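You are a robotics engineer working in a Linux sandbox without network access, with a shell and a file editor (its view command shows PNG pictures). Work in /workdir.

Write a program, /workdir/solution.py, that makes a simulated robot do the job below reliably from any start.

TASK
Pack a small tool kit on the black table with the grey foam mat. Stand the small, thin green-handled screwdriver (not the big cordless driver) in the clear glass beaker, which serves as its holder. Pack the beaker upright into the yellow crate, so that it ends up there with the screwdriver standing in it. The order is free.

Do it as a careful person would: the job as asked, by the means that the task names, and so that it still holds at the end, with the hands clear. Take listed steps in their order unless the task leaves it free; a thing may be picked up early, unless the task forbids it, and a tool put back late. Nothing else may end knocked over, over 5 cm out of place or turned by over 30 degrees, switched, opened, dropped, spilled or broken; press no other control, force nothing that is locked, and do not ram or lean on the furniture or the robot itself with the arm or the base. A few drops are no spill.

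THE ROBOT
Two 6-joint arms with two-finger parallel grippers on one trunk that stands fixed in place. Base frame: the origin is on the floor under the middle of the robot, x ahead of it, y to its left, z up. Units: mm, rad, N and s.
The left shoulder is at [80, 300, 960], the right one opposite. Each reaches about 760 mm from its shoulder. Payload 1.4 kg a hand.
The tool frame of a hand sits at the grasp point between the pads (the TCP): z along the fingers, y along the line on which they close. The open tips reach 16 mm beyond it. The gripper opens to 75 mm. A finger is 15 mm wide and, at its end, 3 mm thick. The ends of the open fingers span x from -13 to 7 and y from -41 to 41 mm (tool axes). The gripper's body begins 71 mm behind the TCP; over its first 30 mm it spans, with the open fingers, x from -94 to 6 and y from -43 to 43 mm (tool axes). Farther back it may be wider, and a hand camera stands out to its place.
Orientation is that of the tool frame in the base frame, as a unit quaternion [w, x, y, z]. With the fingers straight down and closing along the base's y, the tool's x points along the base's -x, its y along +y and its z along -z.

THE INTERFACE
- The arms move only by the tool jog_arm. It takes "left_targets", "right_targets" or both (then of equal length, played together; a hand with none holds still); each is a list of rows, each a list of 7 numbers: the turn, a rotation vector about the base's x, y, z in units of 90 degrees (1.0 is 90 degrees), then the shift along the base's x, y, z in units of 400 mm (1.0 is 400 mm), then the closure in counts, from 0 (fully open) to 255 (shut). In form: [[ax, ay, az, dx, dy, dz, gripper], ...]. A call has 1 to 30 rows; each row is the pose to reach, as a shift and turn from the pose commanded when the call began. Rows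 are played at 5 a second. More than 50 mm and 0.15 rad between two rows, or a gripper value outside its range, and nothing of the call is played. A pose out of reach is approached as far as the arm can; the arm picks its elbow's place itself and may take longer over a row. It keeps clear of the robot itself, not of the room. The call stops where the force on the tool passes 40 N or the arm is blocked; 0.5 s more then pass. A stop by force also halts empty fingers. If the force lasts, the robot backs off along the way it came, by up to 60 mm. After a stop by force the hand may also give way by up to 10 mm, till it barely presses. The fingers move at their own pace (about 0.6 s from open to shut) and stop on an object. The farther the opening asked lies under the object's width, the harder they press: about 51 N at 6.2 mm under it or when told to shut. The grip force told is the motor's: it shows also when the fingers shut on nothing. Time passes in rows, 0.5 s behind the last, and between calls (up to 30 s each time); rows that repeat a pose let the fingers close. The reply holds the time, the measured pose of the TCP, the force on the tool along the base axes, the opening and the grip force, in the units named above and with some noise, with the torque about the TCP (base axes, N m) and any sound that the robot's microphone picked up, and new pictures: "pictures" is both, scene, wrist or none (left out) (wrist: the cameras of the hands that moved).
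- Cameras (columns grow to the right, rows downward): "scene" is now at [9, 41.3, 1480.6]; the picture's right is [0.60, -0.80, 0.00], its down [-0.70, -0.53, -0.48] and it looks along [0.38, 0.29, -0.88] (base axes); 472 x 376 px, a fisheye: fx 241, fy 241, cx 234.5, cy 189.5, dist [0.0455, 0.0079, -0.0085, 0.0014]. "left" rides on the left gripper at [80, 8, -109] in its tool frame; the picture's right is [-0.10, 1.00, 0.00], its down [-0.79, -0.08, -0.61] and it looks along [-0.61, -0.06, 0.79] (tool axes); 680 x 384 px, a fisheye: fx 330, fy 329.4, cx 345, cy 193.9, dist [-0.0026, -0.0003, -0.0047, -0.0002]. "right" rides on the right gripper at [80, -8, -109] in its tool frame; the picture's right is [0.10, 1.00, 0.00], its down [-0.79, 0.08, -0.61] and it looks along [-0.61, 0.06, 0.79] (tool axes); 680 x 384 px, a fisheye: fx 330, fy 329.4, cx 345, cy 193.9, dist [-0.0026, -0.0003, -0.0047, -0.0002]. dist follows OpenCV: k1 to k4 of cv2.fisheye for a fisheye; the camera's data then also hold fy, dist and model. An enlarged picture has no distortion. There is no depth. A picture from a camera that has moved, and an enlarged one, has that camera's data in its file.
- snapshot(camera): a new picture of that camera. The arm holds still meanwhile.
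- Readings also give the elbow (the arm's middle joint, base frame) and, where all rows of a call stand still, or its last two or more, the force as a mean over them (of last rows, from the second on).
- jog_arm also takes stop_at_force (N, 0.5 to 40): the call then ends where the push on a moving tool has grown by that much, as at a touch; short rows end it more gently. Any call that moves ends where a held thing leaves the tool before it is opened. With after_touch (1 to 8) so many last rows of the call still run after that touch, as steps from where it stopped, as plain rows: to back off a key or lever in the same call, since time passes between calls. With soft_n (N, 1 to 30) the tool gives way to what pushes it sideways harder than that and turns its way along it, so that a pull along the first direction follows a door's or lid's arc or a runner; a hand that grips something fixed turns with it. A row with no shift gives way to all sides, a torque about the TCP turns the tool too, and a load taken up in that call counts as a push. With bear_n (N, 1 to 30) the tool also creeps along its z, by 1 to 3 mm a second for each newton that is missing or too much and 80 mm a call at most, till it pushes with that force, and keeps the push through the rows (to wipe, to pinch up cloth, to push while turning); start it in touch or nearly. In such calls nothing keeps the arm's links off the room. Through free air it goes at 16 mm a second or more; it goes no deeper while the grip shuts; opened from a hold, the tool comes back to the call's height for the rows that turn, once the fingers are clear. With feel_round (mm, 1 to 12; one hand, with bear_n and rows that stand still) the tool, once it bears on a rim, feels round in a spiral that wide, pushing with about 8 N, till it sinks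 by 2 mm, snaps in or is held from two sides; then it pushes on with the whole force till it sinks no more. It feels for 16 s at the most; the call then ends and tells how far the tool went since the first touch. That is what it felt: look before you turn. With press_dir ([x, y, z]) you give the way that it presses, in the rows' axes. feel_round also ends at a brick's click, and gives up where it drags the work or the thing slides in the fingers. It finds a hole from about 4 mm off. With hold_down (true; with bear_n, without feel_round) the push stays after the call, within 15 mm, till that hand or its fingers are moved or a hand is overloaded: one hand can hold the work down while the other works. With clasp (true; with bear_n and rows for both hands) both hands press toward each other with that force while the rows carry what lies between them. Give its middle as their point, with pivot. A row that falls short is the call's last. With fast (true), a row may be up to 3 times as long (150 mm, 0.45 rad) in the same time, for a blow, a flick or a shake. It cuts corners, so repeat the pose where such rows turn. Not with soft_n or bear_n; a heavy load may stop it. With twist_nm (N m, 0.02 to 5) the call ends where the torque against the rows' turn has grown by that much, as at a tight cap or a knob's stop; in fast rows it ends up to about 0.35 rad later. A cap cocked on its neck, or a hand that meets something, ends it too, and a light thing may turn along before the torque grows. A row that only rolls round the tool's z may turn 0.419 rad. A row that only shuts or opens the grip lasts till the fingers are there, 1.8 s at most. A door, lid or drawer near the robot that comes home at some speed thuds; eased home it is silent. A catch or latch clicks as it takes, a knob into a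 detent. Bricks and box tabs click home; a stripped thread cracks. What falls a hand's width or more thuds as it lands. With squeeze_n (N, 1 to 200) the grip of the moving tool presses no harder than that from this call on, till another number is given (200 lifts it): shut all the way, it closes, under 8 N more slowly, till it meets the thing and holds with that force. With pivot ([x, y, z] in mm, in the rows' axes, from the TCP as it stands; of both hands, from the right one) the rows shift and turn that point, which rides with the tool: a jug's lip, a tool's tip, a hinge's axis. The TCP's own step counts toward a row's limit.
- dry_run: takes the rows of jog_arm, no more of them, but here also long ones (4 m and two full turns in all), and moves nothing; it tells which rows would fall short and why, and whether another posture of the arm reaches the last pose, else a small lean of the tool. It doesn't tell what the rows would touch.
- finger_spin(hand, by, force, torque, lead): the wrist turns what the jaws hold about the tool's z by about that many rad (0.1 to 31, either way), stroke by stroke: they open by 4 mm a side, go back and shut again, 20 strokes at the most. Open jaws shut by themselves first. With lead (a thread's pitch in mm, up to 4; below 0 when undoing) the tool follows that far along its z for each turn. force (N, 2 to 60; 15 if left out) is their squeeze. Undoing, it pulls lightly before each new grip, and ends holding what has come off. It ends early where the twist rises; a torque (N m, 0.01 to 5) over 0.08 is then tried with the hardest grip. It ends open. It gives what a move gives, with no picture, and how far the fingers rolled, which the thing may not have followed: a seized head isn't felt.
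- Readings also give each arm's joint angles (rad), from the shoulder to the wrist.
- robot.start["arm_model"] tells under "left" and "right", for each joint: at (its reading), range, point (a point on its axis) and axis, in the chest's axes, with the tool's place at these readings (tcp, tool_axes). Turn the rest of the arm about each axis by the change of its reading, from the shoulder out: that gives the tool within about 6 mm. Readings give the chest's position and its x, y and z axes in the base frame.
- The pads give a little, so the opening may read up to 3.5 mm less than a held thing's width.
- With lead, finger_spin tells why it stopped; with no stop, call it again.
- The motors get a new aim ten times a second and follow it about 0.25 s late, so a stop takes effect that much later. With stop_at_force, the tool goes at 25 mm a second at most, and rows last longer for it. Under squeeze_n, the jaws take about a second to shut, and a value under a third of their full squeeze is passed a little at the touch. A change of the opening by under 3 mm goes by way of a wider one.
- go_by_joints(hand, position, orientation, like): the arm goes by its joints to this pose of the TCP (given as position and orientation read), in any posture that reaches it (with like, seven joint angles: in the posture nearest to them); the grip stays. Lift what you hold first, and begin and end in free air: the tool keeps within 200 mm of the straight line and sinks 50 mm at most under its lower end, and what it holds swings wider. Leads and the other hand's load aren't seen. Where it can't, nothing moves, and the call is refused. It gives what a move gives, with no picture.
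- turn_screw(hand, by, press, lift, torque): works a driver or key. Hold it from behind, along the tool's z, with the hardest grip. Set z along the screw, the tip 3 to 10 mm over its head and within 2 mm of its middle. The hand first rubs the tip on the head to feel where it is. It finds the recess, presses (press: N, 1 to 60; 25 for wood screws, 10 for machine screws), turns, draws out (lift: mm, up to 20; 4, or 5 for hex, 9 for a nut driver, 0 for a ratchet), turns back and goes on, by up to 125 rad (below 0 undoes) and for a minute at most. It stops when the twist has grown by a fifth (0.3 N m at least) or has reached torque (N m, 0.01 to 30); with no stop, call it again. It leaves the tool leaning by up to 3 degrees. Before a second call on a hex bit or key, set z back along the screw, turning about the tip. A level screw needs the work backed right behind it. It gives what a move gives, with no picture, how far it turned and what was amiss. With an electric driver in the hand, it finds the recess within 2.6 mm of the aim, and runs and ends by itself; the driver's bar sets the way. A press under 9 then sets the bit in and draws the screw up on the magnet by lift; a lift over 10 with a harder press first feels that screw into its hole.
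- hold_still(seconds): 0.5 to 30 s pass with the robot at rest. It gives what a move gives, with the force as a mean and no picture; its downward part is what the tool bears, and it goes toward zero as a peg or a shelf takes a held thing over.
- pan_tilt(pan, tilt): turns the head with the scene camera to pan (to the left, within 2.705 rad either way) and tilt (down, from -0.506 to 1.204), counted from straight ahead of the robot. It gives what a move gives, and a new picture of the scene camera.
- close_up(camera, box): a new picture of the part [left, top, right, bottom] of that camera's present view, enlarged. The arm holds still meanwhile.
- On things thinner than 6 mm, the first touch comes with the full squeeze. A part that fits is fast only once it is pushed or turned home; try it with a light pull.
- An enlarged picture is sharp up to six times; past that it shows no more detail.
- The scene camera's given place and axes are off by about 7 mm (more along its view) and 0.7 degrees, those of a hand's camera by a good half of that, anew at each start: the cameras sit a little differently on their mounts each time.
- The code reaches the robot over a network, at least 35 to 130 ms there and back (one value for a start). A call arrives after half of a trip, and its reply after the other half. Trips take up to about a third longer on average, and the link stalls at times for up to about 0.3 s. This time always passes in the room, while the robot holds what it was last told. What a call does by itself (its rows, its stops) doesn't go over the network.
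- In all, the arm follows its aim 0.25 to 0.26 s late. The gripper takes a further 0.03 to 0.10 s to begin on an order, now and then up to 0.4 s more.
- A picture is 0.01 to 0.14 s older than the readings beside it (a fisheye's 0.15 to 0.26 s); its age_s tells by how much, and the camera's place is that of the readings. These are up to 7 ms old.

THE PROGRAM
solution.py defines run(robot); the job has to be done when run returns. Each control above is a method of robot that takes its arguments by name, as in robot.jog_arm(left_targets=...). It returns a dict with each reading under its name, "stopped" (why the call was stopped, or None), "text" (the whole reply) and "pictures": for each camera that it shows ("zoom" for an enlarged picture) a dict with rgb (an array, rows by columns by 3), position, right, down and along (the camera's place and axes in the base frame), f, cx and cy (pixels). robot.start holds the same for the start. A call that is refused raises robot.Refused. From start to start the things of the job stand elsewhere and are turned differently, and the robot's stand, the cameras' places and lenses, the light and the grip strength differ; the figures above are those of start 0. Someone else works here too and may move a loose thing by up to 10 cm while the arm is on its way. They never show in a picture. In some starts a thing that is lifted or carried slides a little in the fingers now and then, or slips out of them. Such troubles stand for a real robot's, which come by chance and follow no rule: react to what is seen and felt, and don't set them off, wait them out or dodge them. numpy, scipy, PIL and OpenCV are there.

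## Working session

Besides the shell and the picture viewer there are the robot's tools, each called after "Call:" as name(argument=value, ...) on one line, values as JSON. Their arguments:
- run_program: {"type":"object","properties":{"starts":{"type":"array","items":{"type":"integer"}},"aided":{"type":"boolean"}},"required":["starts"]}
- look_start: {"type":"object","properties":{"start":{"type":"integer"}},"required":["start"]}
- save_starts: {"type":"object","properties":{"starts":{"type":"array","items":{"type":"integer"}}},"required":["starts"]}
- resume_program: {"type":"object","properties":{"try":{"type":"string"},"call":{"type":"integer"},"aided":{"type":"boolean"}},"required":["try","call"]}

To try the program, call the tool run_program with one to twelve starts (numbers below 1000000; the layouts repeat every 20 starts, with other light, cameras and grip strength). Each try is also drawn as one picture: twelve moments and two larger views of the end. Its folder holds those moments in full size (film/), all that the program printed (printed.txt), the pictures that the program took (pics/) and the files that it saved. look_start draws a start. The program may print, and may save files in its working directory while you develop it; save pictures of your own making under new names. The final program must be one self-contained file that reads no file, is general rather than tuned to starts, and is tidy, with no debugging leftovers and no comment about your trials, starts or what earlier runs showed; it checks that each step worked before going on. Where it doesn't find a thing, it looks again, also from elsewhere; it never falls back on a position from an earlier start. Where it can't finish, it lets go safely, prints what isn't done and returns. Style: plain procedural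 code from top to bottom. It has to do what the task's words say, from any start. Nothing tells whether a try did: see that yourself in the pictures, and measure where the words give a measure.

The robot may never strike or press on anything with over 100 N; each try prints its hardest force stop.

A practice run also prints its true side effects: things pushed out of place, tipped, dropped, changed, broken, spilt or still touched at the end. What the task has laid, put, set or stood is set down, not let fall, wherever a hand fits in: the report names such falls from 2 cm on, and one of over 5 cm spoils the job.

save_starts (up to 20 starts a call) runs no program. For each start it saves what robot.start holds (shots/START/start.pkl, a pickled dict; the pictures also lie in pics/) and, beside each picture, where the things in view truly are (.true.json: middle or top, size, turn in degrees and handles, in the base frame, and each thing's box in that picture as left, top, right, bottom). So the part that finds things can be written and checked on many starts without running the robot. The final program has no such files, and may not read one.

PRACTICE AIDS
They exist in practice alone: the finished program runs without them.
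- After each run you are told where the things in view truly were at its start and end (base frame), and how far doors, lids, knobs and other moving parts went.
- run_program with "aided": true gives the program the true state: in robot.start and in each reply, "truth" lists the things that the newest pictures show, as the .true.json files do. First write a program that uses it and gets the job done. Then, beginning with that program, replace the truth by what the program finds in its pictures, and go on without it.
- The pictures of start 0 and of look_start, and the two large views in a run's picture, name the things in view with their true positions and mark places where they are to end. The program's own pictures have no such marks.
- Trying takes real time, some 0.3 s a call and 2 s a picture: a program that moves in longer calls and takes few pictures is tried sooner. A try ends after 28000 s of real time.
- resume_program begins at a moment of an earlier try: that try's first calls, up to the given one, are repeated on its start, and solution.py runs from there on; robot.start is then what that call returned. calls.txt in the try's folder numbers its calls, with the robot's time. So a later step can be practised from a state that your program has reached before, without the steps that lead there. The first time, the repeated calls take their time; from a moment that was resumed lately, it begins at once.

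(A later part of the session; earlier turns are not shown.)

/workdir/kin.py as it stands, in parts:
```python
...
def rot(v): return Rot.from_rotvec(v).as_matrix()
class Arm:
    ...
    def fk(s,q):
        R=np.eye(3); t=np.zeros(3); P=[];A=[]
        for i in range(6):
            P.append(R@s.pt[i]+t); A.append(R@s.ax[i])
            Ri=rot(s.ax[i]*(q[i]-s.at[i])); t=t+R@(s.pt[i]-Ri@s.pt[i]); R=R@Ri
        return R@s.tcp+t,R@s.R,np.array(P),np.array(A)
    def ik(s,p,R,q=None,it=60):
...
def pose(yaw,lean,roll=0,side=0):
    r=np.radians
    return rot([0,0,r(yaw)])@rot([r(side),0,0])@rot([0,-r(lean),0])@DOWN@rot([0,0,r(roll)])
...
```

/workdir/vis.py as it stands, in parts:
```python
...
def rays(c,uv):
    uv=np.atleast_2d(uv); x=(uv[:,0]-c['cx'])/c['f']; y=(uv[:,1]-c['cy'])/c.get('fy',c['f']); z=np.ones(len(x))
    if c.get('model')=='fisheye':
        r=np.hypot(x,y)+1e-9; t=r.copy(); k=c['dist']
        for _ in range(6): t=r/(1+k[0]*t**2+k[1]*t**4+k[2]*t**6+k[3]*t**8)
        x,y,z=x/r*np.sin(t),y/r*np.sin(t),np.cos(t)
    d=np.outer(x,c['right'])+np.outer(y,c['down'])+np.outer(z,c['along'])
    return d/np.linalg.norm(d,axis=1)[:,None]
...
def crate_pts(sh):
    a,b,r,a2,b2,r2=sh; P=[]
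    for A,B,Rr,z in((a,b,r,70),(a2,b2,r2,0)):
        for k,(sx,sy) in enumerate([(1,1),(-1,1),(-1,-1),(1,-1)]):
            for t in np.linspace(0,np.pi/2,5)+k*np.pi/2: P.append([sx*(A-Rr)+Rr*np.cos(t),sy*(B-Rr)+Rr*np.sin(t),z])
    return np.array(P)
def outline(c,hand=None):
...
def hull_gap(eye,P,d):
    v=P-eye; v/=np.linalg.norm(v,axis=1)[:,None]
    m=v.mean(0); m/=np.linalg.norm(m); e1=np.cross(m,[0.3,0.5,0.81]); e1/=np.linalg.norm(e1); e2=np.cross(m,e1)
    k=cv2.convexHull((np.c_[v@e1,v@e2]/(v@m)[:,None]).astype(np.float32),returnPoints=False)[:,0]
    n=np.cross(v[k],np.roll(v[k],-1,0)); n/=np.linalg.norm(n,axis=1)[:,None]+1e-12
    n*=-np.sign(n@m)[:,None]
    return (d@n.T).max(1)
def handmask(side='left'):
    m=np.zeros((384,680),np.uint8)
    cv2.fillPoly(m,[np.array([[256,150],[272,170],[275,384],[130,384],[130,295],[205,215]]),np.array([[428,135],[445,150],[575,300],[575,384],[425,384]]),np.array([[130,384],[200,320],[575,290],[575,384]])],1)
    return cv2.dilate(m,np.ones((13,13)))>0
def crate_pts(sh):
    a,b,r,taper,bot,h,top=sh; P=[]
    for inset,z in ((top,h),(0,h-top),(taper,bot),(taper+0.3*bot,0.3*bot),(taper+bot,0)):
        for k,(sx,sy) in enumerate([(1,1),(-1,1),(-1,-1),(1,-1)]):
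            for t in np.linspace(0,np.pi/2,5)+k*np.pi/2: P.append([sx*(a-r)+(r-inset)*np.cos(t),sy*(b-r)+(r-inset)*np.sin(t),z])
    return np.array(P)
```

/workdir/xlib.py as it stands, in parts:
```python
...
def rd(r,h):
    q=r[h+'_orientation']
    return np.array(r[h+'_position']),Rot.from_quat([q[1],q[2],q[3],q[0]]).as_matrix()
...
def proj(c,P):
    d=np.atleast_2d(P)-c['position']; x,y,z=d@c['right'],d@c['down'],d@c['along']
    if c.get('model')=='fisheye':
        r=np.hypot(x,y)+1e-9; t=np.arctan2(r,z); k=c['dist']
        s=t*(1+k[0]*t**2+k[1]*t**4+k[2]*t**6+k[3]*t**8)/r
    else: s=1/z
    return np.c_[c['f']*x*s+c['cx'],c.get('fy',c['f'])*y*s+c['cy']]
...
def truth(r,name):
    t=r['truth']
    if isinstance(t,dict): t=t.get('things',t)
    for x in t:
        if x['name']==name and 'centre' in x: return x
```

View /workdir/pics/m.png

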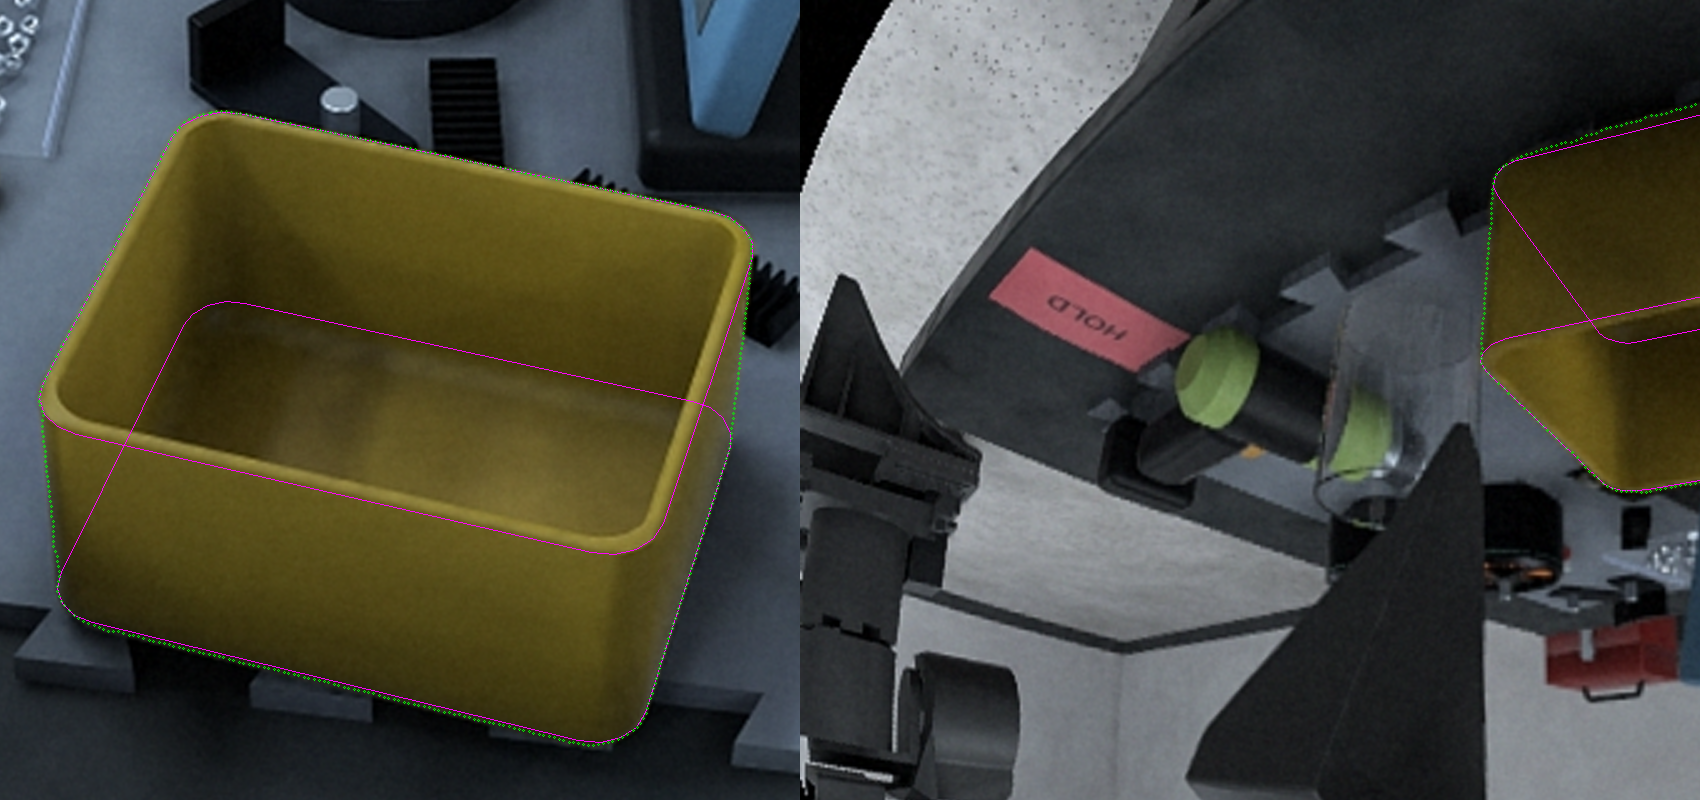

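```bash
cd /workdir; cat > f4.py <<'E'
from vis import *
from kin import Arm
import glob
sh=[55.2,70.1,12.5,0.25,3.5,67.7,1.2]
def model(cr): return crate_pts(sh)@rot([0,0,np.radians(cr['yaw'])]).T+[cr['centre'][0],cr['centre'][1],890.3]
for f in sorted(glob.glob('runs/005_*/log.pkl')):
    L=pickle.load(open(f,'rb')); cr=truth(L[0][1],'yellow crate'); A=Arm(L[0][1],'left'); M=model(cr); D=[]
    for t,r in L:
        if t=='view':
            c=r['pictures']['left']; o=outline(c,handmask()); p,R=rd(r,'left'); q=np.array(r['left_joint angles'])[A.idx]
            pf,Rf,P,X=A.fk(q)
            D.append(dict(c=c,d=rays(c,o),p=p,R=R,P=P,X=X,fk=pf-p))
    def err(x,k,loc):
        w=np.radians(x[:6])@k['X']+np.radians(loc[3:]); dp=np.radians(x[:6])@np.cross(k['X'],k['p']-k['P'])+loc[:3]+x[12:15]
        return dp,w
    def res1(x,k,loc):
        dp,w=err(x,k,loc); Q=rot(w)
        eye=k['p']+dp+Q@(k['c']['position']-k['p']+k['R']@x[6:9])
        return hull_gap(eye,M,k['d']@(Q@rot(k['R']@np.radians(x[9:12]))).T)*330
    sig=np.array([1,1,1,3,3,3,2.5,2.5,2.5,.3,.3,.3,2,2,2])
    def full(x): return np.concatenate([res1(x,k,np.zeros(6)) for k in D]+[x/sig*3])
    x=np.zeros(15)
    for sc in(10,3,1): x=least_squares(full,x,loss='soft_l1',f_scale=sc,max_nfev=25).x
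    print(f[9:16],'joint',x[:6],'mount',x[6:12],'base',x[12:])
    for k in D:
        loc=least_squares(lambda l:np.r_[res1(x,k,l),l/[3,3,3,1,1,1]*1.0],np.zeros(6),loss='cauchy',f_scale=1).x
        print('   ',k['p'].round(),'model',err(x,k,np.zeros(6))[0].round(1),'local',loc.round(1),'px %.2f %.2f'%(np.median(abs(res1(x,k,np.zeros(6)))),np.median(abs(res1(x,k,loc)))))
E
time python3 f4.py
```

```text
start1/ joint [-0.88  2.11 -9.96 11.08 -4.73 -1.63] mount [-10.24  -5.36 -21.85  -3.48   0.43  -0.01] base [ 12.33   1.3  -57.15]
    [ 467.  188. 1023.] model [ -6.   0. -31.] local [-4.6  1.6  5.5  1.2 -0.2  0.5] px 1.95 0.18
    [ 537.  195. 1032.] model [ -4.4  -0.1 -34.5] local [-1.  -1.   1.   0.7  0.3  0.3] px 0.91 0.16
    [ 599.  202. 1017.] model [  1.3  -1.  -35.6] local [ 0.  -4.3 -0.4  0.3  0.4  0.3] px 1.01 0.13
    [ 511.   87. 1027.] model [ -1.8   2.7 -34.7] local [-0.1 -0.2 -0.7  0.4 -0.4  0.3] px 0.54 0.13
    [ 508.   -2. 1031.] model [  2.7   3.  -36.5] local [ 0.7 -1.  -2.   0.1 -0.4  0.3] px 0.72 0.17
    [ 537.  -21. 1022.] model [  7.2   0.5 -38.1] local [ 0.4 -0.1 -1.   0.  -0.7  0. ] px 0.59 0.13
    [ 510.    5. 1025.] model [ -9.5  12.5 -43.5] local [  3.8   0.7 -19.3   3.4  -0.7  -0.1] px 7.69 0.18
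    [ 512.    3. 1008.] model [ -9.4  12.6 -43. ] local [ 4.6  0.2 -8.8  2.2 -2.5 -0.2] px 1.54 0.16
    [ 504.   89. 1046.] model [ -3.6   3.7 -35.7] local [13.6 -8.7 30.1 -1.7 -5.   0. ] px 23.51 0.11
    [ 537.  198. 1030.] model [ -3.5  -0.6 -34. ] local [-0.7 -0.9  2.1  0.7 -0.1  0.3] px 0.46 0.16
start13 joint [ 0.18 -0.78  1.65 -0.72  0.22 -0.05] mount [-4.65  2.39  1.61  0.07  0.8  -0.03] base [ 2.89 -1.9   0.12]
    [ 458.  247. 1022.] model [ 0.  -2.1 -2. ] local [-0.9  1.4  2.1  0.2  0.3  0.4] px 1.04 0.29
    [ 530.  257. 1031.] model [ 0.2 -2.5 -2. ] local [-1.1 -0.2 -0.2 -0.2 -0.2 -0.1] px 0.77 0.20
    [ 594.  260. 1020.] model [-0.1 -2.8 -2.1] local [ 0.1  0.  -0.5 -0.2 -0.2 -0.1] px 0.28 0.26
    [ 504.  147. 1030.] model [-0.4 -1.7 -2.5] local [ 0.  -0.2 -0.4 -0.1 -0.3  0.3] px 0.39 0.19
    [ 499.   59. 1029.] model [-0.7 -1.  -2.8] local [ 0.7 -0.8 -1.8  0.3 -0.5  0.4] px 0.45 0.20
    [ 531.   38. 1025.] model [-1.  -0.9 -2.8] local [ 0.8 -0.2 -1.2  0.2 -0.4 -0.1] px 0.55 0.19
    [ 486.   77. 1012.] model [ 1.1 -1.8 -0.8] local [-0.4 -0.6 -2.4  0.8 -0.5 -0.3] px 0.45 0.26
    [ 486.   78. 1011.] model [ 1.2 -1.9 -0.7] local [-0.2 -1.  -2.3  0.9 -0.3 -0.3] px 0.40 0.20
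    [ 502.  147. 1032.] model [-0.3 -1.6 -2.4] local [-0.6 -2.3 -1.9  0.1  0.   0.2] px 2.41 0.21
    [ 530.  258. 1039.] model [ 0.2 -2.5 -2.1] local [-0.6  1.2 -1.2 -0.3 -0.5  0. ] px 0.46 0.20
start18 joint [ 0.12 -0.56  0.95  0.3   1.07 -0.38] mount [ 0.94 -2.05 -4.43  0.3   0.39  0.03] base [ 4.81 -1.38 -0.39]
    [ 219.  450. 1023.] model [-0.8 -2.7 -2.9] local [-0.8  1.5 -1.  -0.1 -0.3  0.1] px 0.51 0.20
    [ 260.  503. 1029.] model [-0.3 -3.3 -3.9] local [-0.4  0.3 -1.1 -0.2 -0.4 -0.2] px 0.35 0.22
    [ 302.  553. 1019.] model [ 0.2 -3.5 -4.4] local [ 0.8  1.1 -1.9 -0.4 -0.4 -0.4] px 0.28 0.22
    [ 319.  407. 1032.] model [-0.5 -0.9 -4.4] local [-0.3  0.9  0.2 -0.3 -0.2  0.1] px 0.49 0.12
    [ 382.  342. 1037.] model [-0.1  0.6 -4.8] local [ 0.5  0.8  0.7 -0.3 -0.2  0.1] px 0.25 0.16
    [ 417.  350. 1011.] model [-0.3  0.5 -4.8] local [-1.8 -0.6  1.  -0.2  0.  -0.2] px 0.23 0.14
    [ 346.  349. 1016.] model [-0.9  0.9 -1.6] local [-0.5  0.3 -1.2  0.2 -0.  -0.3] px 0.26 0.15
    [ 363.  323. 1014.] model [-1.2 -0.2 -2.7] local [-0.6  0.4  0.   0.1  0.2 -0.3] px 0.35 0.11
    [ 317.  407. 1036.] model [-0.6 -0.8 -4.3] local [-0.3  0.2  0.1 -0.2 -0.2 -0.1] px 0.26 0.16
    [ 261.  505. 1030.] model [-0.3 -3.3 -3.9] local [-0.2  0.4 -1.4 -0.2 -0.4 -0.1] px 0.26 0.18
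start2/ joint [ 0.71 -1.56  4.05 -4.84  2.32 -1.12] mount [-8.99  1.81 -5.43  0.57  0.12 -0.13] base [-11.82  -6.98   3.45]
    [ 477.  212. 1025.] model [-3.4 -6.4 -1.9] local [-1.6  0.9  1.6 -0.2  0.1  0.4] px 0.71 0.14
    [ 551.  218. 1033.] model [-4.  -6.8  0.9] local [-0.9  0.1  0.4 -0.4 -0.1  0.2] px 0.68 0.16
    [ 611.  225. 1015.] model [-6. -7.  2.] local [-1.6 -0.4 -0.6 -0.1  0.1  0.7] px 0.37 0.21
    [ 521.  110. 1024.] model [-5.9 -7.9  0.6] local [ 0.8  0.7 -1.1 -0.  -0.   0.1] px 0.88 0.19
    [ 519.   20. 1038.] model [-8.1 -8.3  2.2] local [ 0.9  0.  -1.   0.1 -0.4 -0.1] px 0.79 0.20
    [ 550.    1. 1022.] model [-10.3  -7.4   3.4] local [ 3.6 -0.1 -1.2  0.1 -0.1 -0.4] px 0.51 0.18
    [ 520.   29. 1014.] model [ -3.2 -12.3   4.7] local [ 3.2 -1.3  1.5 -0.2 -0.5  0.5] px 3.38 0.17
    [ 519.   31. 1014.] model [ -3.3 -12.2   4.6] local [ 0.9  0.5 -5.2  0.5  0.6  0.3] px 4.09 0.17
    [ 522.  108. 1032.] model [-5.8 -8.1  0.9] local [ 0.3 -1.2 -0.6  0.   0.1  0.1] px 0.90 0.19
    [ 548.  221. 1037.] model [-3.9 -6.7  0.7] local [-0.9  0.9 -0.6 -0.3 -0.   0.3] px 0.41 0.17
start4/ joint [ 0.08 -1.92  5.5  -4.84  0.37  0.92] mount [-2.23  5.64  0.37  0.47 -0.06 -0.07] base [-6.12  0.93  7.56]
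    [ 478.  211. 1026.] model [-2.4 -0.1 -1.6] local [-1.8  1.5  1.6 -0.   0.   0.2] px 0.65 0.17
    [ 549.  219. 1030.] model [-2.7  0.1 -0.1] local [-2.3  0.4  3.4 -0.2 -0.6 -0. ] px 1.77 0.13
    [ 612.  224. 1020.] model [-5.   0.4  0.4] local [-0.8 -0.3  0.7  0.3  0.   0.4] px 0.27 0.17
    [ 523.  110. 1026.] model [-4.8  0.1 -0.9] local [-0.1 -0.4 -0.4  0.3 -0.1  0.1] px 0.25 0.15
    [ 518.   21. 1034.] model [-6.5  0.8 -0.5] local [ 1.4 -1.  -1.6  0.5 -0.  -0.1] px 0.44 0.18
    [ 550.    1. 1024.] model [-8.6  2.1  0. ] local [ 4.3 -1.2 -2.1  0.6 -0.  -0.3] px 0.68 0.13
    [ 520.   30. 1009.] model [ 0.6 -3.8  3. ] local [-1.3 -1.5  3.9 -0.4 -0.9  0.3] px 3.09 0.23
    [ 519.   31. 1015.] model [ 0.8 -4.   3.3] local [-3.7  0.1 -6.5  0.7  0.7  0.4] px 8.46 0.19
    [ 521.  107. 1030.] model [-4.7 -0.  -0.8] local [-0.6 -1.5 -0.3  0.4 -0.1  0. ] px 0.81 0.12
    [ 548.  222. 1036.] model [-2.8  0.1 -0.2] local [-1.7  1.5 -0.3 -0.1 -0.2  0.1] px 0.77 0.14
start9/ joint [ 1.37 -0.47 -7.91 10.81  2.36 -1.71] mount [-15.23  15.02 -24.33   0.14   2.05  -0.09] base [ 16.15 -13.18 -66.99]
    [ 478.  264. 1025.] model [ -8.4 -12.9 -31.9] local [-4.5  2.4  2.7 -0.  -0.2 -0.1] px 1.31 0.15
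    [ 549.  266. 1030.] model [ -8.1 -15.6 -34.8] local [-0.5  0.  -0.7 -0.1 -0.3 -0. ] px 0.25 0.14
    [ 614.  274. 1017.] model [ -2.1 -18.3 -35.7] local [-1.2 -0.9  1.2  0.4 -0.2  0.5] px 0.42 0.18
    [ 522.  160. 1031.] model [ -3.7 -11.  -34.5] local [-0.8 -0.1 -1.5  0.2 -0.4  0. ] px 0.59 0.11
    [ 517.   72. 1026.] model [  1.1 -10.3 -35.2] local [-1.2 -1.  -3.2  0.4 -0.4  0.2] px 1.58 0.19
    [ 549.   50. 1024.] model [  5.  -12.9 -36.1] local [ 1.1  0.3 -2.4  0.9 -0.5 -0.4] px 1.66 0.12
    [ 538.   70. 1029.] model [-12.5  -2.9 -35.8] local [  7.1   3.2 -18.9   4.7   4.3  -0.3] px 9.24 0.16
    [ 531.   76. 1003.] model [-10.3  -4.1 -33.5] local [16.5 -1.9 -6.1  2.4  0.1 -0.2] px 5.26 0.17
    [ 499.  173. 1048.] model [ -5.3  -9.3 -34.1] local [ 4.8 -1.6  6.9 -0.2 -1.9 -0.3] px 11.35 0.13
    [ 548.  271. 1033.] model [ -7.5 -15.8 -34.9] local [-0.3  1.1 -1.  -0.3 -0.4 -0. ] px 0.42 0.17
real	0m6.919s
user	0m11.355s
sys	0m0.186s
```

```bash
cd /workdir; cat > g1.py <<'E'
from vis import *
from kin import Arm,pose
L=pickle.load(open('runs/004_start0/log.pkl','rb'))
c=L[1][1]['pictures']['scene']; S=3
im=cv2.resize(c['rgb'][:,:,::-1],None,fx=S,fy=S,interpolation=cv2.INTER_CUBIC); im=(255*(im/255.)**0.6).astype(np.uint8)
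def line(a,b,col): cv2.polylines(im,[((proj(c,np.linspace(a,b,40))+.5)*S).astype(np.int32)],False,col,1)
for z in(888,1100,1200,1300): line([0,500,z],[1100,500,z],(0,255,0))
for x in(200,400,600,800,1000): line([x,500,888],[x,500,1300],(255,0,255))
line([461,-300,880],[461,500,880],(0,255,255)); line([548,-205,888],[548,467,888],(0,255,255));line([548,467,888],[1020,467,888],(0,255,255))
cv2.imwrite('pics/m.png',im[:900,:1100])
A=Arm(L[0][1],'left')
for p in ([495,380,897],[495,300,897],[510,300,897],[495,220,897],[495,100,897]):
    s=''
    for yaw in(-105,-90,-75,-60,-45,45,60,75,90,105):
        ok=[]
        for b in range(-40,51,5):
            q,e=A.ik(np.array(p,float),pose(yaw,b),it=40)
            if e<.5 and q[2]>.68 and (np.minimum(q-A.rng[:,0],A.rng[:,1]-q)>.08).all(): ok.append(b)
        s+=f' {yaw}:{(ok[0],ok[-1]) if ok else None}'
    print(p,s)
E
python3 g1.py
```

```text
[495, 380, 897]  -105:(-40, 5) -90:(-40, 25) -75:(-30, 50) -60:(-10, 50) -45:(-5, 50) 45:(0, 50) 60:(0, 50) 75:(-5, 50) 90:(-20, 50) 105:(-40, 35)
[495, 300, 897]  -105:(-40, 25) -90:(-40, 45) -75:(-15, 50) -60:(-5, 50) -45:(-5, 50) 45:(-5, 50) 60:(-5, 50) 75:(-15, 50) 90:(-40, 45) 105:(-40, 25)
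[510, 300, 897]  -105:(-40, 20) -90:(-40, 40) -75:(-10, 50) -60:(-5, 50) -45:(0, 50) 45:(0, 50) 60:(-5, 50) 75:(-10, 50) 90:(-40, 40) 105:(-40, 20)
[495, 220, 897]  -105:(-40, 35) -90:(-20, 50) -75:(-5, 50) -60:(0, 50) -45:(0, 50) 45:(-5, 50) 60:(-10, 50) 75:(-30, 50) 90:(-40, 25) 105:(-40, 5)
[495, 100, 897]  -105:(0, 50) -90:(5, 50) -75:(10, 50) -60:(10, 50) -45:(10, 50) 45:(5, 50) 60:(-5, 45) 75:(-40, 10) 90:(-40, 5) 105:None
```

View /workdir/pics/m.png

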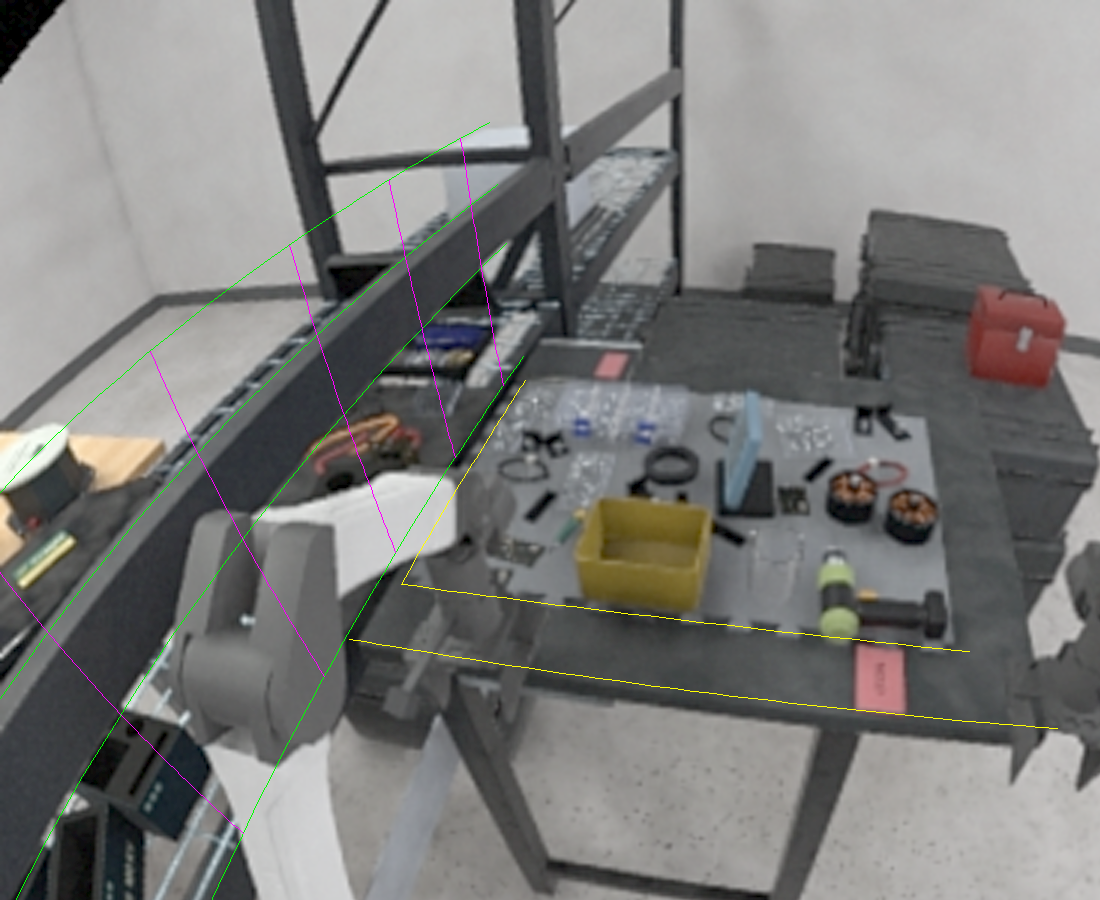

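```bash
cd /workdir; cat > t1.py <<'E'
from vis import *
import glob
def top_view(c,im,centre,half,res,z):
    g=np.arange(-half,half+res/2,res); X,Y=np.meshgrid(centre[0]+g,centre[1]+g,indexing='ij')
    uv=proj(c,np.c_[X.ravel(),Y.ravel(),np.full(X.size,z)]).astype(np.float32).reshape(len(g),len(g),2)
    return cv2.remap(im,uv[...,0],uv[...,1],cv2.INTER_CUBIC,borderMode=cv2.BORDER_REPLICATE),g
def ring(c,centre,half,res,z,rad=29,gap=2.2):
    lum=np.log(cv2.GaussianBlur(c['rgb'].astype(np.float32).mean(2),(0,0),0.6)+12)
    pad=rad+gap+2
    T,g=top_view(c,lum,centre,half+pad,res,z); n=int(2*half/res)+1; mid=(len(g)-1)/2
    def at(o): return cv2.getRectSubPix(T,(n,n),(mid+o[1]/res,mid+o[0]/res))
    S=np.zeros((n,n),np.float32)
    for a in np.linspace(0,2*np.pi,72,endpoint=False):
        u=np.array([np.cos(a),np.sin(a)]); t=np.array([-u[1],u[0]])*1.2
        f=lambda r:(at(u*r+t)+at(u*r)+at(u*r-t))/3
        S+=np.clip((np.minimum(f(rad-gap),f(rad+gap))-f(rad))/0.06,-0.3,1)
    return S/72,(np.arange(n)-(n-1)/2)*res
if __name__=='__main__':
  out=[]
  for f in sorted(glob.glob('runs/005_*/log.pkl')):
    L=pickle.load(open(f,'rb')); cr=truth(L[0][1],'yellow crate'); bk=np.array(truth(L[0][1],'glass beaker')['centre'])
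    d=dict(L)
    c=d['wide']['pictures']['zoom']
    S,g=ring(c,cr['centre'],280,1,963)
    s=''
    for k in range(3):
        i,j=np.unravel_index(S.argmax(),S.shape); s+=f' ({cr["centre"][0]+g[i]-bk[0]:.0f},{cr["centre"][1]+g[j]-bk[1]:.0f}) {S[i,j]:.2f}'; S[max(0,i-15):i+15,max(0,j-15):j+15]=-1
    c=d['beaker']['pictures']['zoom']
    best=[]
    for rad in(28,28.5,29,29.5,30):
        S,g=ring(c,bk,20,.5,963,rad); best.append(round(float(S.max()),2))
    print(f[9:16],s,best)
    out.append(top_view(c,c['rgb'],bk,60,.4,963)[0][::-1,::-1,::-1])
  cv2.imwrite('pics/m.png',np.vstack([np.hstack(out),np.hstack([cv2.resize(pickle.load(open(f,'rb'))[5][1]['pictures']['zoom']['rgb'][170:300,170:300,::-1],(301,301)) for f in sorted(glob.glob('runs/005_*/log.pkl'))])]))
E
time python3 t1.py
```

```text
start1/  (-8,-2) 0.96 (121,151) 0.38 (125,-73) 0.37 [0.96, 0.96, 0.98, 0.96, 0.36]
start13  (-25,2) 0.44 (61,-77) 0.33 (-201,290) 0.23 [0.09, 0.09, 0.1, 0.11, 0.09]
start18  (12,0) 0.95 (11,203) 0.39 (184,42) 0.22 [0.38, 0.94, 0.98, 0.98, 0.86]
start2/  (-9,-7) 0.75 (110,-89) 0.27 (107,134) 0.27 [0.98, 0.96, 0.93, 0.37, 0.3]
start4/  (1,4) 0.44 (78,152) 0.41 (-198,349) 0.25 [0.41, 0.46, 0.51, 0.5, 0.48]
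start9/  (2,-1) 0.56 (104,110) 0.31 (112,-110) 0.24 [0.69, 0.72, 0.69, 0.51, 0.39]
real	0m1.841s
user	0m2.311s
sys	0m0.254s
```

View /workdir/pics/m.png

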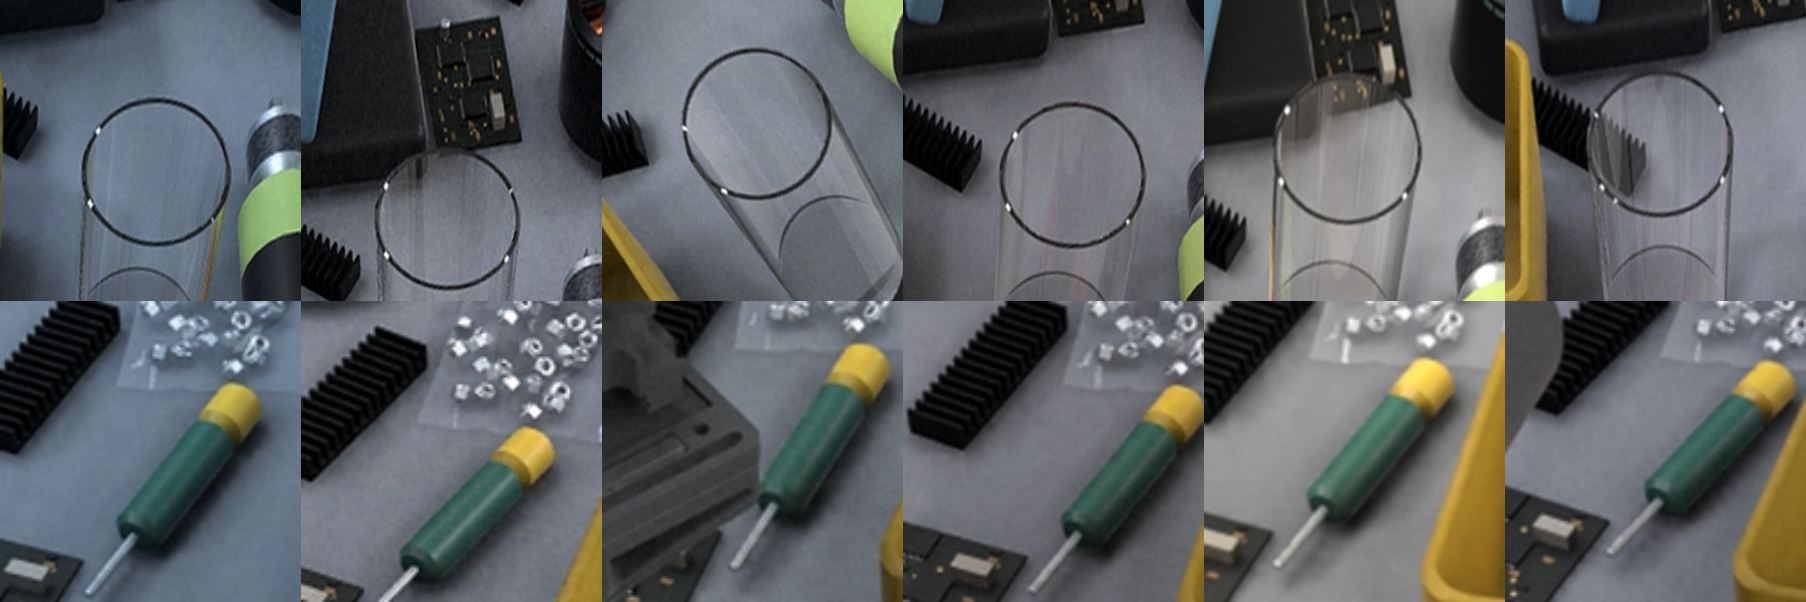

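```bash
cd /workdir; cat > t2.py <<'E'
from vis import *
from t1 import top_view
L=pickle.load(open('runs/005_start4/log.pkl','rb'))
v=[r for t,r in L if t=='view']
c=v[5]['pictures']['left']; S=3
im=cv2.resize((255*(c['rgb'][120:384,130:600,::-1]/255.)**0.6).astype(np.uint8),None,fx=S,fy=S,interpolation=cv2.INTER_CUBIC)
for u in range(150,600,50): cv2.putText(im,str(u),((u-130)*S,12),0,.4,(0,0,255)); cv2.line(im,((u-130)*S+1,0),((u-130)*S+1,800),(0,0,255))
for u in range(150,384,50): cv2.putText(im,str(u),(0,(u-120)*S),0,.4,(0,0,255)); cv2.line(im,(0,(u-120)*S+1),(1500,(u-120)*S+1),(0,0,255))
c=dict(L)['sd']['pictures']['zoom']
c2=dict(c); Q=rot([0,0,np.radians(16)]); c2['position']=Q@(c['position']-[661,225,0])
for a in('right','down','along'): c2[a]=Q@c[a]
T,g=top_view(c2,c['rgb'],[0,0],60,120/791,894); T=np.ascontiguousarray(T[:,250:600,::-1])
for k in range(-60,61,10): y=int((k+60)*791/120); cv2.line(T,(0,y),(40,y),(0,0,255)); cv2.putText(T,str(k),(42,y),0,.4,(0,0,255))
cv2.imwrite('pics/m.png',np.hstack([im,T[:792]]))
E
python3 t2.py
```

```text
(no output)
```

View /workdir/pics/m.png

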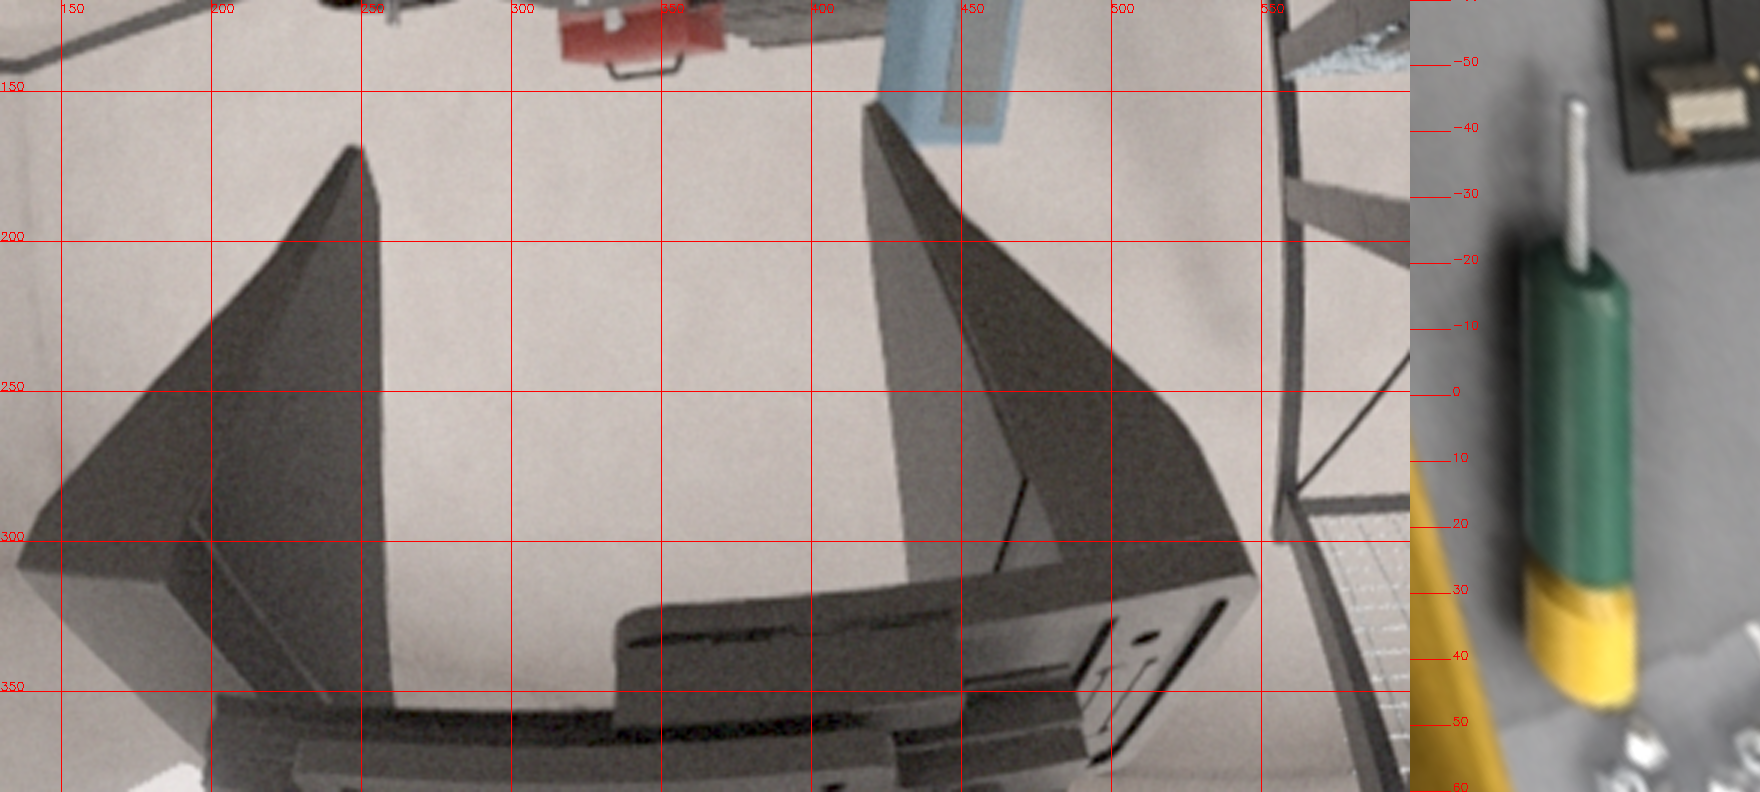

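```bash
cd /workdir; cat > t3.py <<'E'
from vis import *
import glob
from scipy.optimize import minimize
def toolcam(r,h):
    c=dict(r['pictures'][h]); p,R=rd(r,h); c['position']=R.T@(c['position']-p)
    for a in('right','down','along'): c[a]=R.T@c[a]
    return c
L=pickle.load(open('runs/005_start4/log.pkl','rb')); v=[r for t,r in L if t=='view']; c=toolcam(v[5],'left')
print(c['position'],c['right'],c['down'],c['along'])
def seg(c,P,sg): return proj(c,np.array(P)*[1,sg,1])
def f(x):
    cc=dict(c); cc['position']=c['position']+[0,x[0],0]
    I0=[x[1],37.5,x[2]]; O0=x[3:6]; O1=x[6:9]
    return np.r_[(seg(cc,I0,-1)-[256,188]).ravel(),(seg(cc,I0,1)-[417.5,175]).ravel(),(seg(cc,O0,-1)-[245,168.5]).ravel(),(seg(cc,O0,1)-[422,153.5]).ravel(),(seg(cc,O1,-1)-[221,206]).ravel(),(seg(cc,O1,1)-[450,191]).ravel()]
s=least_squares(f,[0,-5,16,7,40,16,5,46,-8]); print(s.x,s.fun.round(1))
cc=dict(c); cc['position']=c['position']+[0,s.x[0],0]
d=rays(cc,[[260,350],[432,310]]); 
for k,sg in zip(d,(-1,1)): print('inner',cc['position']+k*(sg*37.5-cc['position'][1])/k[1])
def g(x):
    a=seg(cc,x,-1)[0]; b=seg(cc,x,1)[0]
    return np.r_[(a[0]-221)*(292-206)/117-(a[1]-206)*(142-221)/117,b-[510,247.5]]
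print(least_squares(g,[0,60,-30]).x)
E
python3 t3.py
```

```text
[  79.29    6.59 -109.18] [-0.1  1.  -0. ] [-0.79 -0.08 -0.61] [-0.61 -0.06  0.79]
[ 5.88 -6.66 12.18  6.68 38.45  8.86  0.6  46.39 -9.66] [ 0.   0.  -0.  -0.   0.   0.1 -0.  -0.1  0.1  1.3 -0.1 -1.2]
inner [-50.92 -37.5  -47.84]
inner [-40.51  37.5  -37.43]
[  4.53  57.02 -46.02]
```

```bash
cd /workdir; cat > t4.py <<'E'
from vis import *
import glob
from scipy.optimize import minimize
def toolcam(r,h):
    c=dict(r['pictures'][h]); p,R=rd(r,h); c['position']=R.T@(c['position']-p)
    for a in('right','down','along'): c[a]=R.T@c[a]
    return c
EDGES=np.array([[[-6.7,37.5,12.2],[-40.5,37.5,-37.4]],[[0.6,46.4,-9.7],[6.7,38.5,8.9]],[[4.5,57,-46],[0.6,46.4,-9.7]]])
def samples(E,w=75):
    t=np.linspace(0.1,0.9,14)[:,None]
    P=np.vstack([a+t*(b-a) for a,b in E])+[0,(w-75)/2,0]; D=np.repeat(E[:,1]-E[:,0],14,0)
    return np.vstack([P,P*[1,-1,1]]),np.vstack([D,D*[1,-1,1]]),np.repeat([1,-1],len(P))
def grads(c,s):
    lum=np.log(c['rgb'].astype(np.float32).mean(2)+15); return np.gradient(cv2.GaussianBlur(lum,(0,0),s)*s)
def score(c,G,E,shifts):
    P,D,sg=samples(E); t=proj(c,P+0.01*D)-proj(c,P); n=np.c_[t[:,1],-t[:,0]]*(-sg/np.linalg.norm(t,axis=1))[:,None]
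    uv=proj(c,(P[None]-shifts[:,None]).reshape(-1,3)).T[::-1]
    gy,gx=[map_coordinates(g,uv,order=1).reshape(len(shifts),-1) for g in G]
    return np.tanh((gx*n[:,0]+gy*n[:,1])/0.25).mean(1)
def mount(c,E):
    best=np.zeros(3)
    for step,n,s in((1.5,8,2.5),(.5,4,1.2),(.2,3,1.0)):
        g=np.arange(-n,n+1)*step; sh=best+np.stack(np.meshgrid(g,g,g),-1).reshape(-1,3)
        sc=score(c,grads(c,s),E,sh); best=sh[sc.argmax()]
    return best,sc.max()
if __name__=='__main__':
    C=[]
    for f in sorted(glob.glob('runs/005_*/log.pkl')):
        L=pickle.load(open(f,'rb')); v=[r for t,r in L if t=='view']
        C+=[(f[9:16],toolcam(v[i],'left')) for i in(1,2,5)]
    for s in range(20):
        st=pickle.load(open(f'shots/{s}/start.pkl','rb')); C+=[(f'{s}R',toolcam(st,'right')),(f'{s}L',toolcam(st,'left'))]
    E=EDGES.copy(); G=[grads(c,1.2) for n,c in C]
    for it in range(3):
        M=[mount(c,E) for n,c in C]
        good=[i for i,m in enumerate(M) if m[1]>0.45]
        for e in range(3):
            def obj(x):
                F=E.copy(); F[e]+=x.reshape(2,3)*([1,0,1] if e==0 else 1)
                return -np.mean([score(C[i][1],G[i],F,M[i][0][None])[0] for i in good])+1e-4*(x**2).sum()
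            x=minimize(obj,np.zeros(6),method='BFGS',options=dict(eps=0.05,maxiter=8)).x
            E[e]+=x.reshape(2,3)*([1,0,1] if e==0 else 1)
        mean=np.mean([M[i][0] for i in good if i>=18],0); print(it,len(good),mean,np.std([M[i][0] for i in good if i>=18],0),np.mean([M[i][1] for i in good]))
    print(E.round(1).tolist())
    print(' | '.join(f'{n} {m[0].round(1)} {m[1]:.2f}' for (n,c),m in zip(C,M)))
E
time python3 t4.py
```

```text
0 22 [-2.42  1.2  -2.23] [3.7  0.98 2.71] 0.7042746812415893
1 22 [-2.47  1.25 -2.05] [3.8  1.04 2.99] 0.7113388486560723
2 22 [-2.42  1.2  -2.2 ] [3.77 0.98 2.93] 0.7137912776210649
[[[-8.1, 37.5, 11.6], [-40.9, 37.5, -37.6]], [[0.9, 46.6, -9.7], [5.9, 38.9, 8.5]], [[4.6, 56.6, -45.8], [1.1, 45.7, -9.3]]]
start1/ [ 2.8 -2.  -3.6] 0.62 | start1/ [ 2.5 -1.7 -4.3] 0.80 | start1/ [ 2.5 -2.  -4. ] 0.89 | start13 [-4.8  0.   1.1] 0.58 | start13 [-5.   0.3  1.8] 0.75 | start13 [-4.8  0.3  1.8] 0.85 | start18 [ 0.5 -3.3 -4.4] 0.57 | start18 [ 0.7 -2.8 -5.1] 0.81 | start18 [ 0.3 -3.  -4.9] 0.87 | start2/ [-6.5 -3.5 -5.3] 0.62 | start2/ [-6.5 -3.5 -5.3] 0.73 | start2/ [-6.5 -4.  -5.3] 0.86 | start4/ [ 0.2  6.2 -2.9] 0.69 | start4/ [ 0.2  6.2 -2.6] 0.81 | start4/ [ 0.3  6.2 -2.6] 0.87 | start9/ [ 0.5 -2.5 -2.4] 0.51 | start9/ [ 0.  -2.7 -1.6] 0.70 | start9/ [ 0.  -2.7 -2.5] 0.85 | 0R [-7.   1.   1.1] 0.52 | 0L [-3.5 -0.5  0.9] 0.24 | 1R [ 0.5 -2.5 -2. ] 0.27 | 1L [  9.6   2.7 -14.6] 0.22 | 2R [ 3.2  3.2 -2.9] 0.39 | 2L [ -1.5  -0.7 -14.6] 0.25 | 3R [-12.5  -1.5  11.5] 0.32 | 3L [-8.9 -4.2 11.6] 0.18 | 4R [-7.   0.5 -2.7] 0.31 | 4L [-2.   4.8  0.1] 0.18 | 5R [-8.   1.5 -2.4] 0.39 | 5L [ -4.1  -0.8 -14.6] 0.29 | 6R [ 5.6  6.8 -9.9] 0.29 | 6L [-5.5 -8.5 -4.7] 0.18 | 7R [-1.2 -1.7 -4.8] 0.41 | 7L [-2.5  0.  -4.8] 0.27 | 8R [-6.9 -3.2  4.9] 0.30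 | 8L [  3.    6.5 -14.6] 0.22 | 9R [-4.8  2.3 -1.1] 0.47 | 9L [  6.5   1.5 -11.5] 0.28 | 10R [-7.4 -1.2  5.9] 0.34 | 10L [-5.7 -1.  -0.9] 0.28 | 11R [-5.   0.2  2.6] 0.33 | 11L [  5.7   0.3 -14.6] 0.16 | 12R [-9.9 -0.6  7.9] 0.30 | 12L [  0.3   1.3 -12.9] 0.25 | 13R [-0.7  1.8 -1.9] 0.52 | 13L [  1.3   3.8 -11.8] 0.26 | 14R [ 2.3  2.  -3.4] 0.43 | 14L [  5.    9.3 -14.6] 0.22 | 15R [-2.6 -0.8  0.8] 0.38 | 15L [-10.5  -3.5   8.2] 0.26 | 16R [-9.5 -1.   7.2] 0.34 | 16L [-11.   -2.5  10.3] 0.17 | 17R [-2.2  0.  -6.4] 0.43 | 17L [-4.  -5.8 -9.1] 0.18 | 18R [ 2.8 -0.3 -6.9] 0.80 | 18L [-9.8  1.5 11.6] 0.38 | 19R [-1.3  3.7 -0.4] 0.41 | 19L [  3.7  -0.3 -14.6] 0.24
real	0m18.621s
user	0m30.879s
sys	0m1.749s
```

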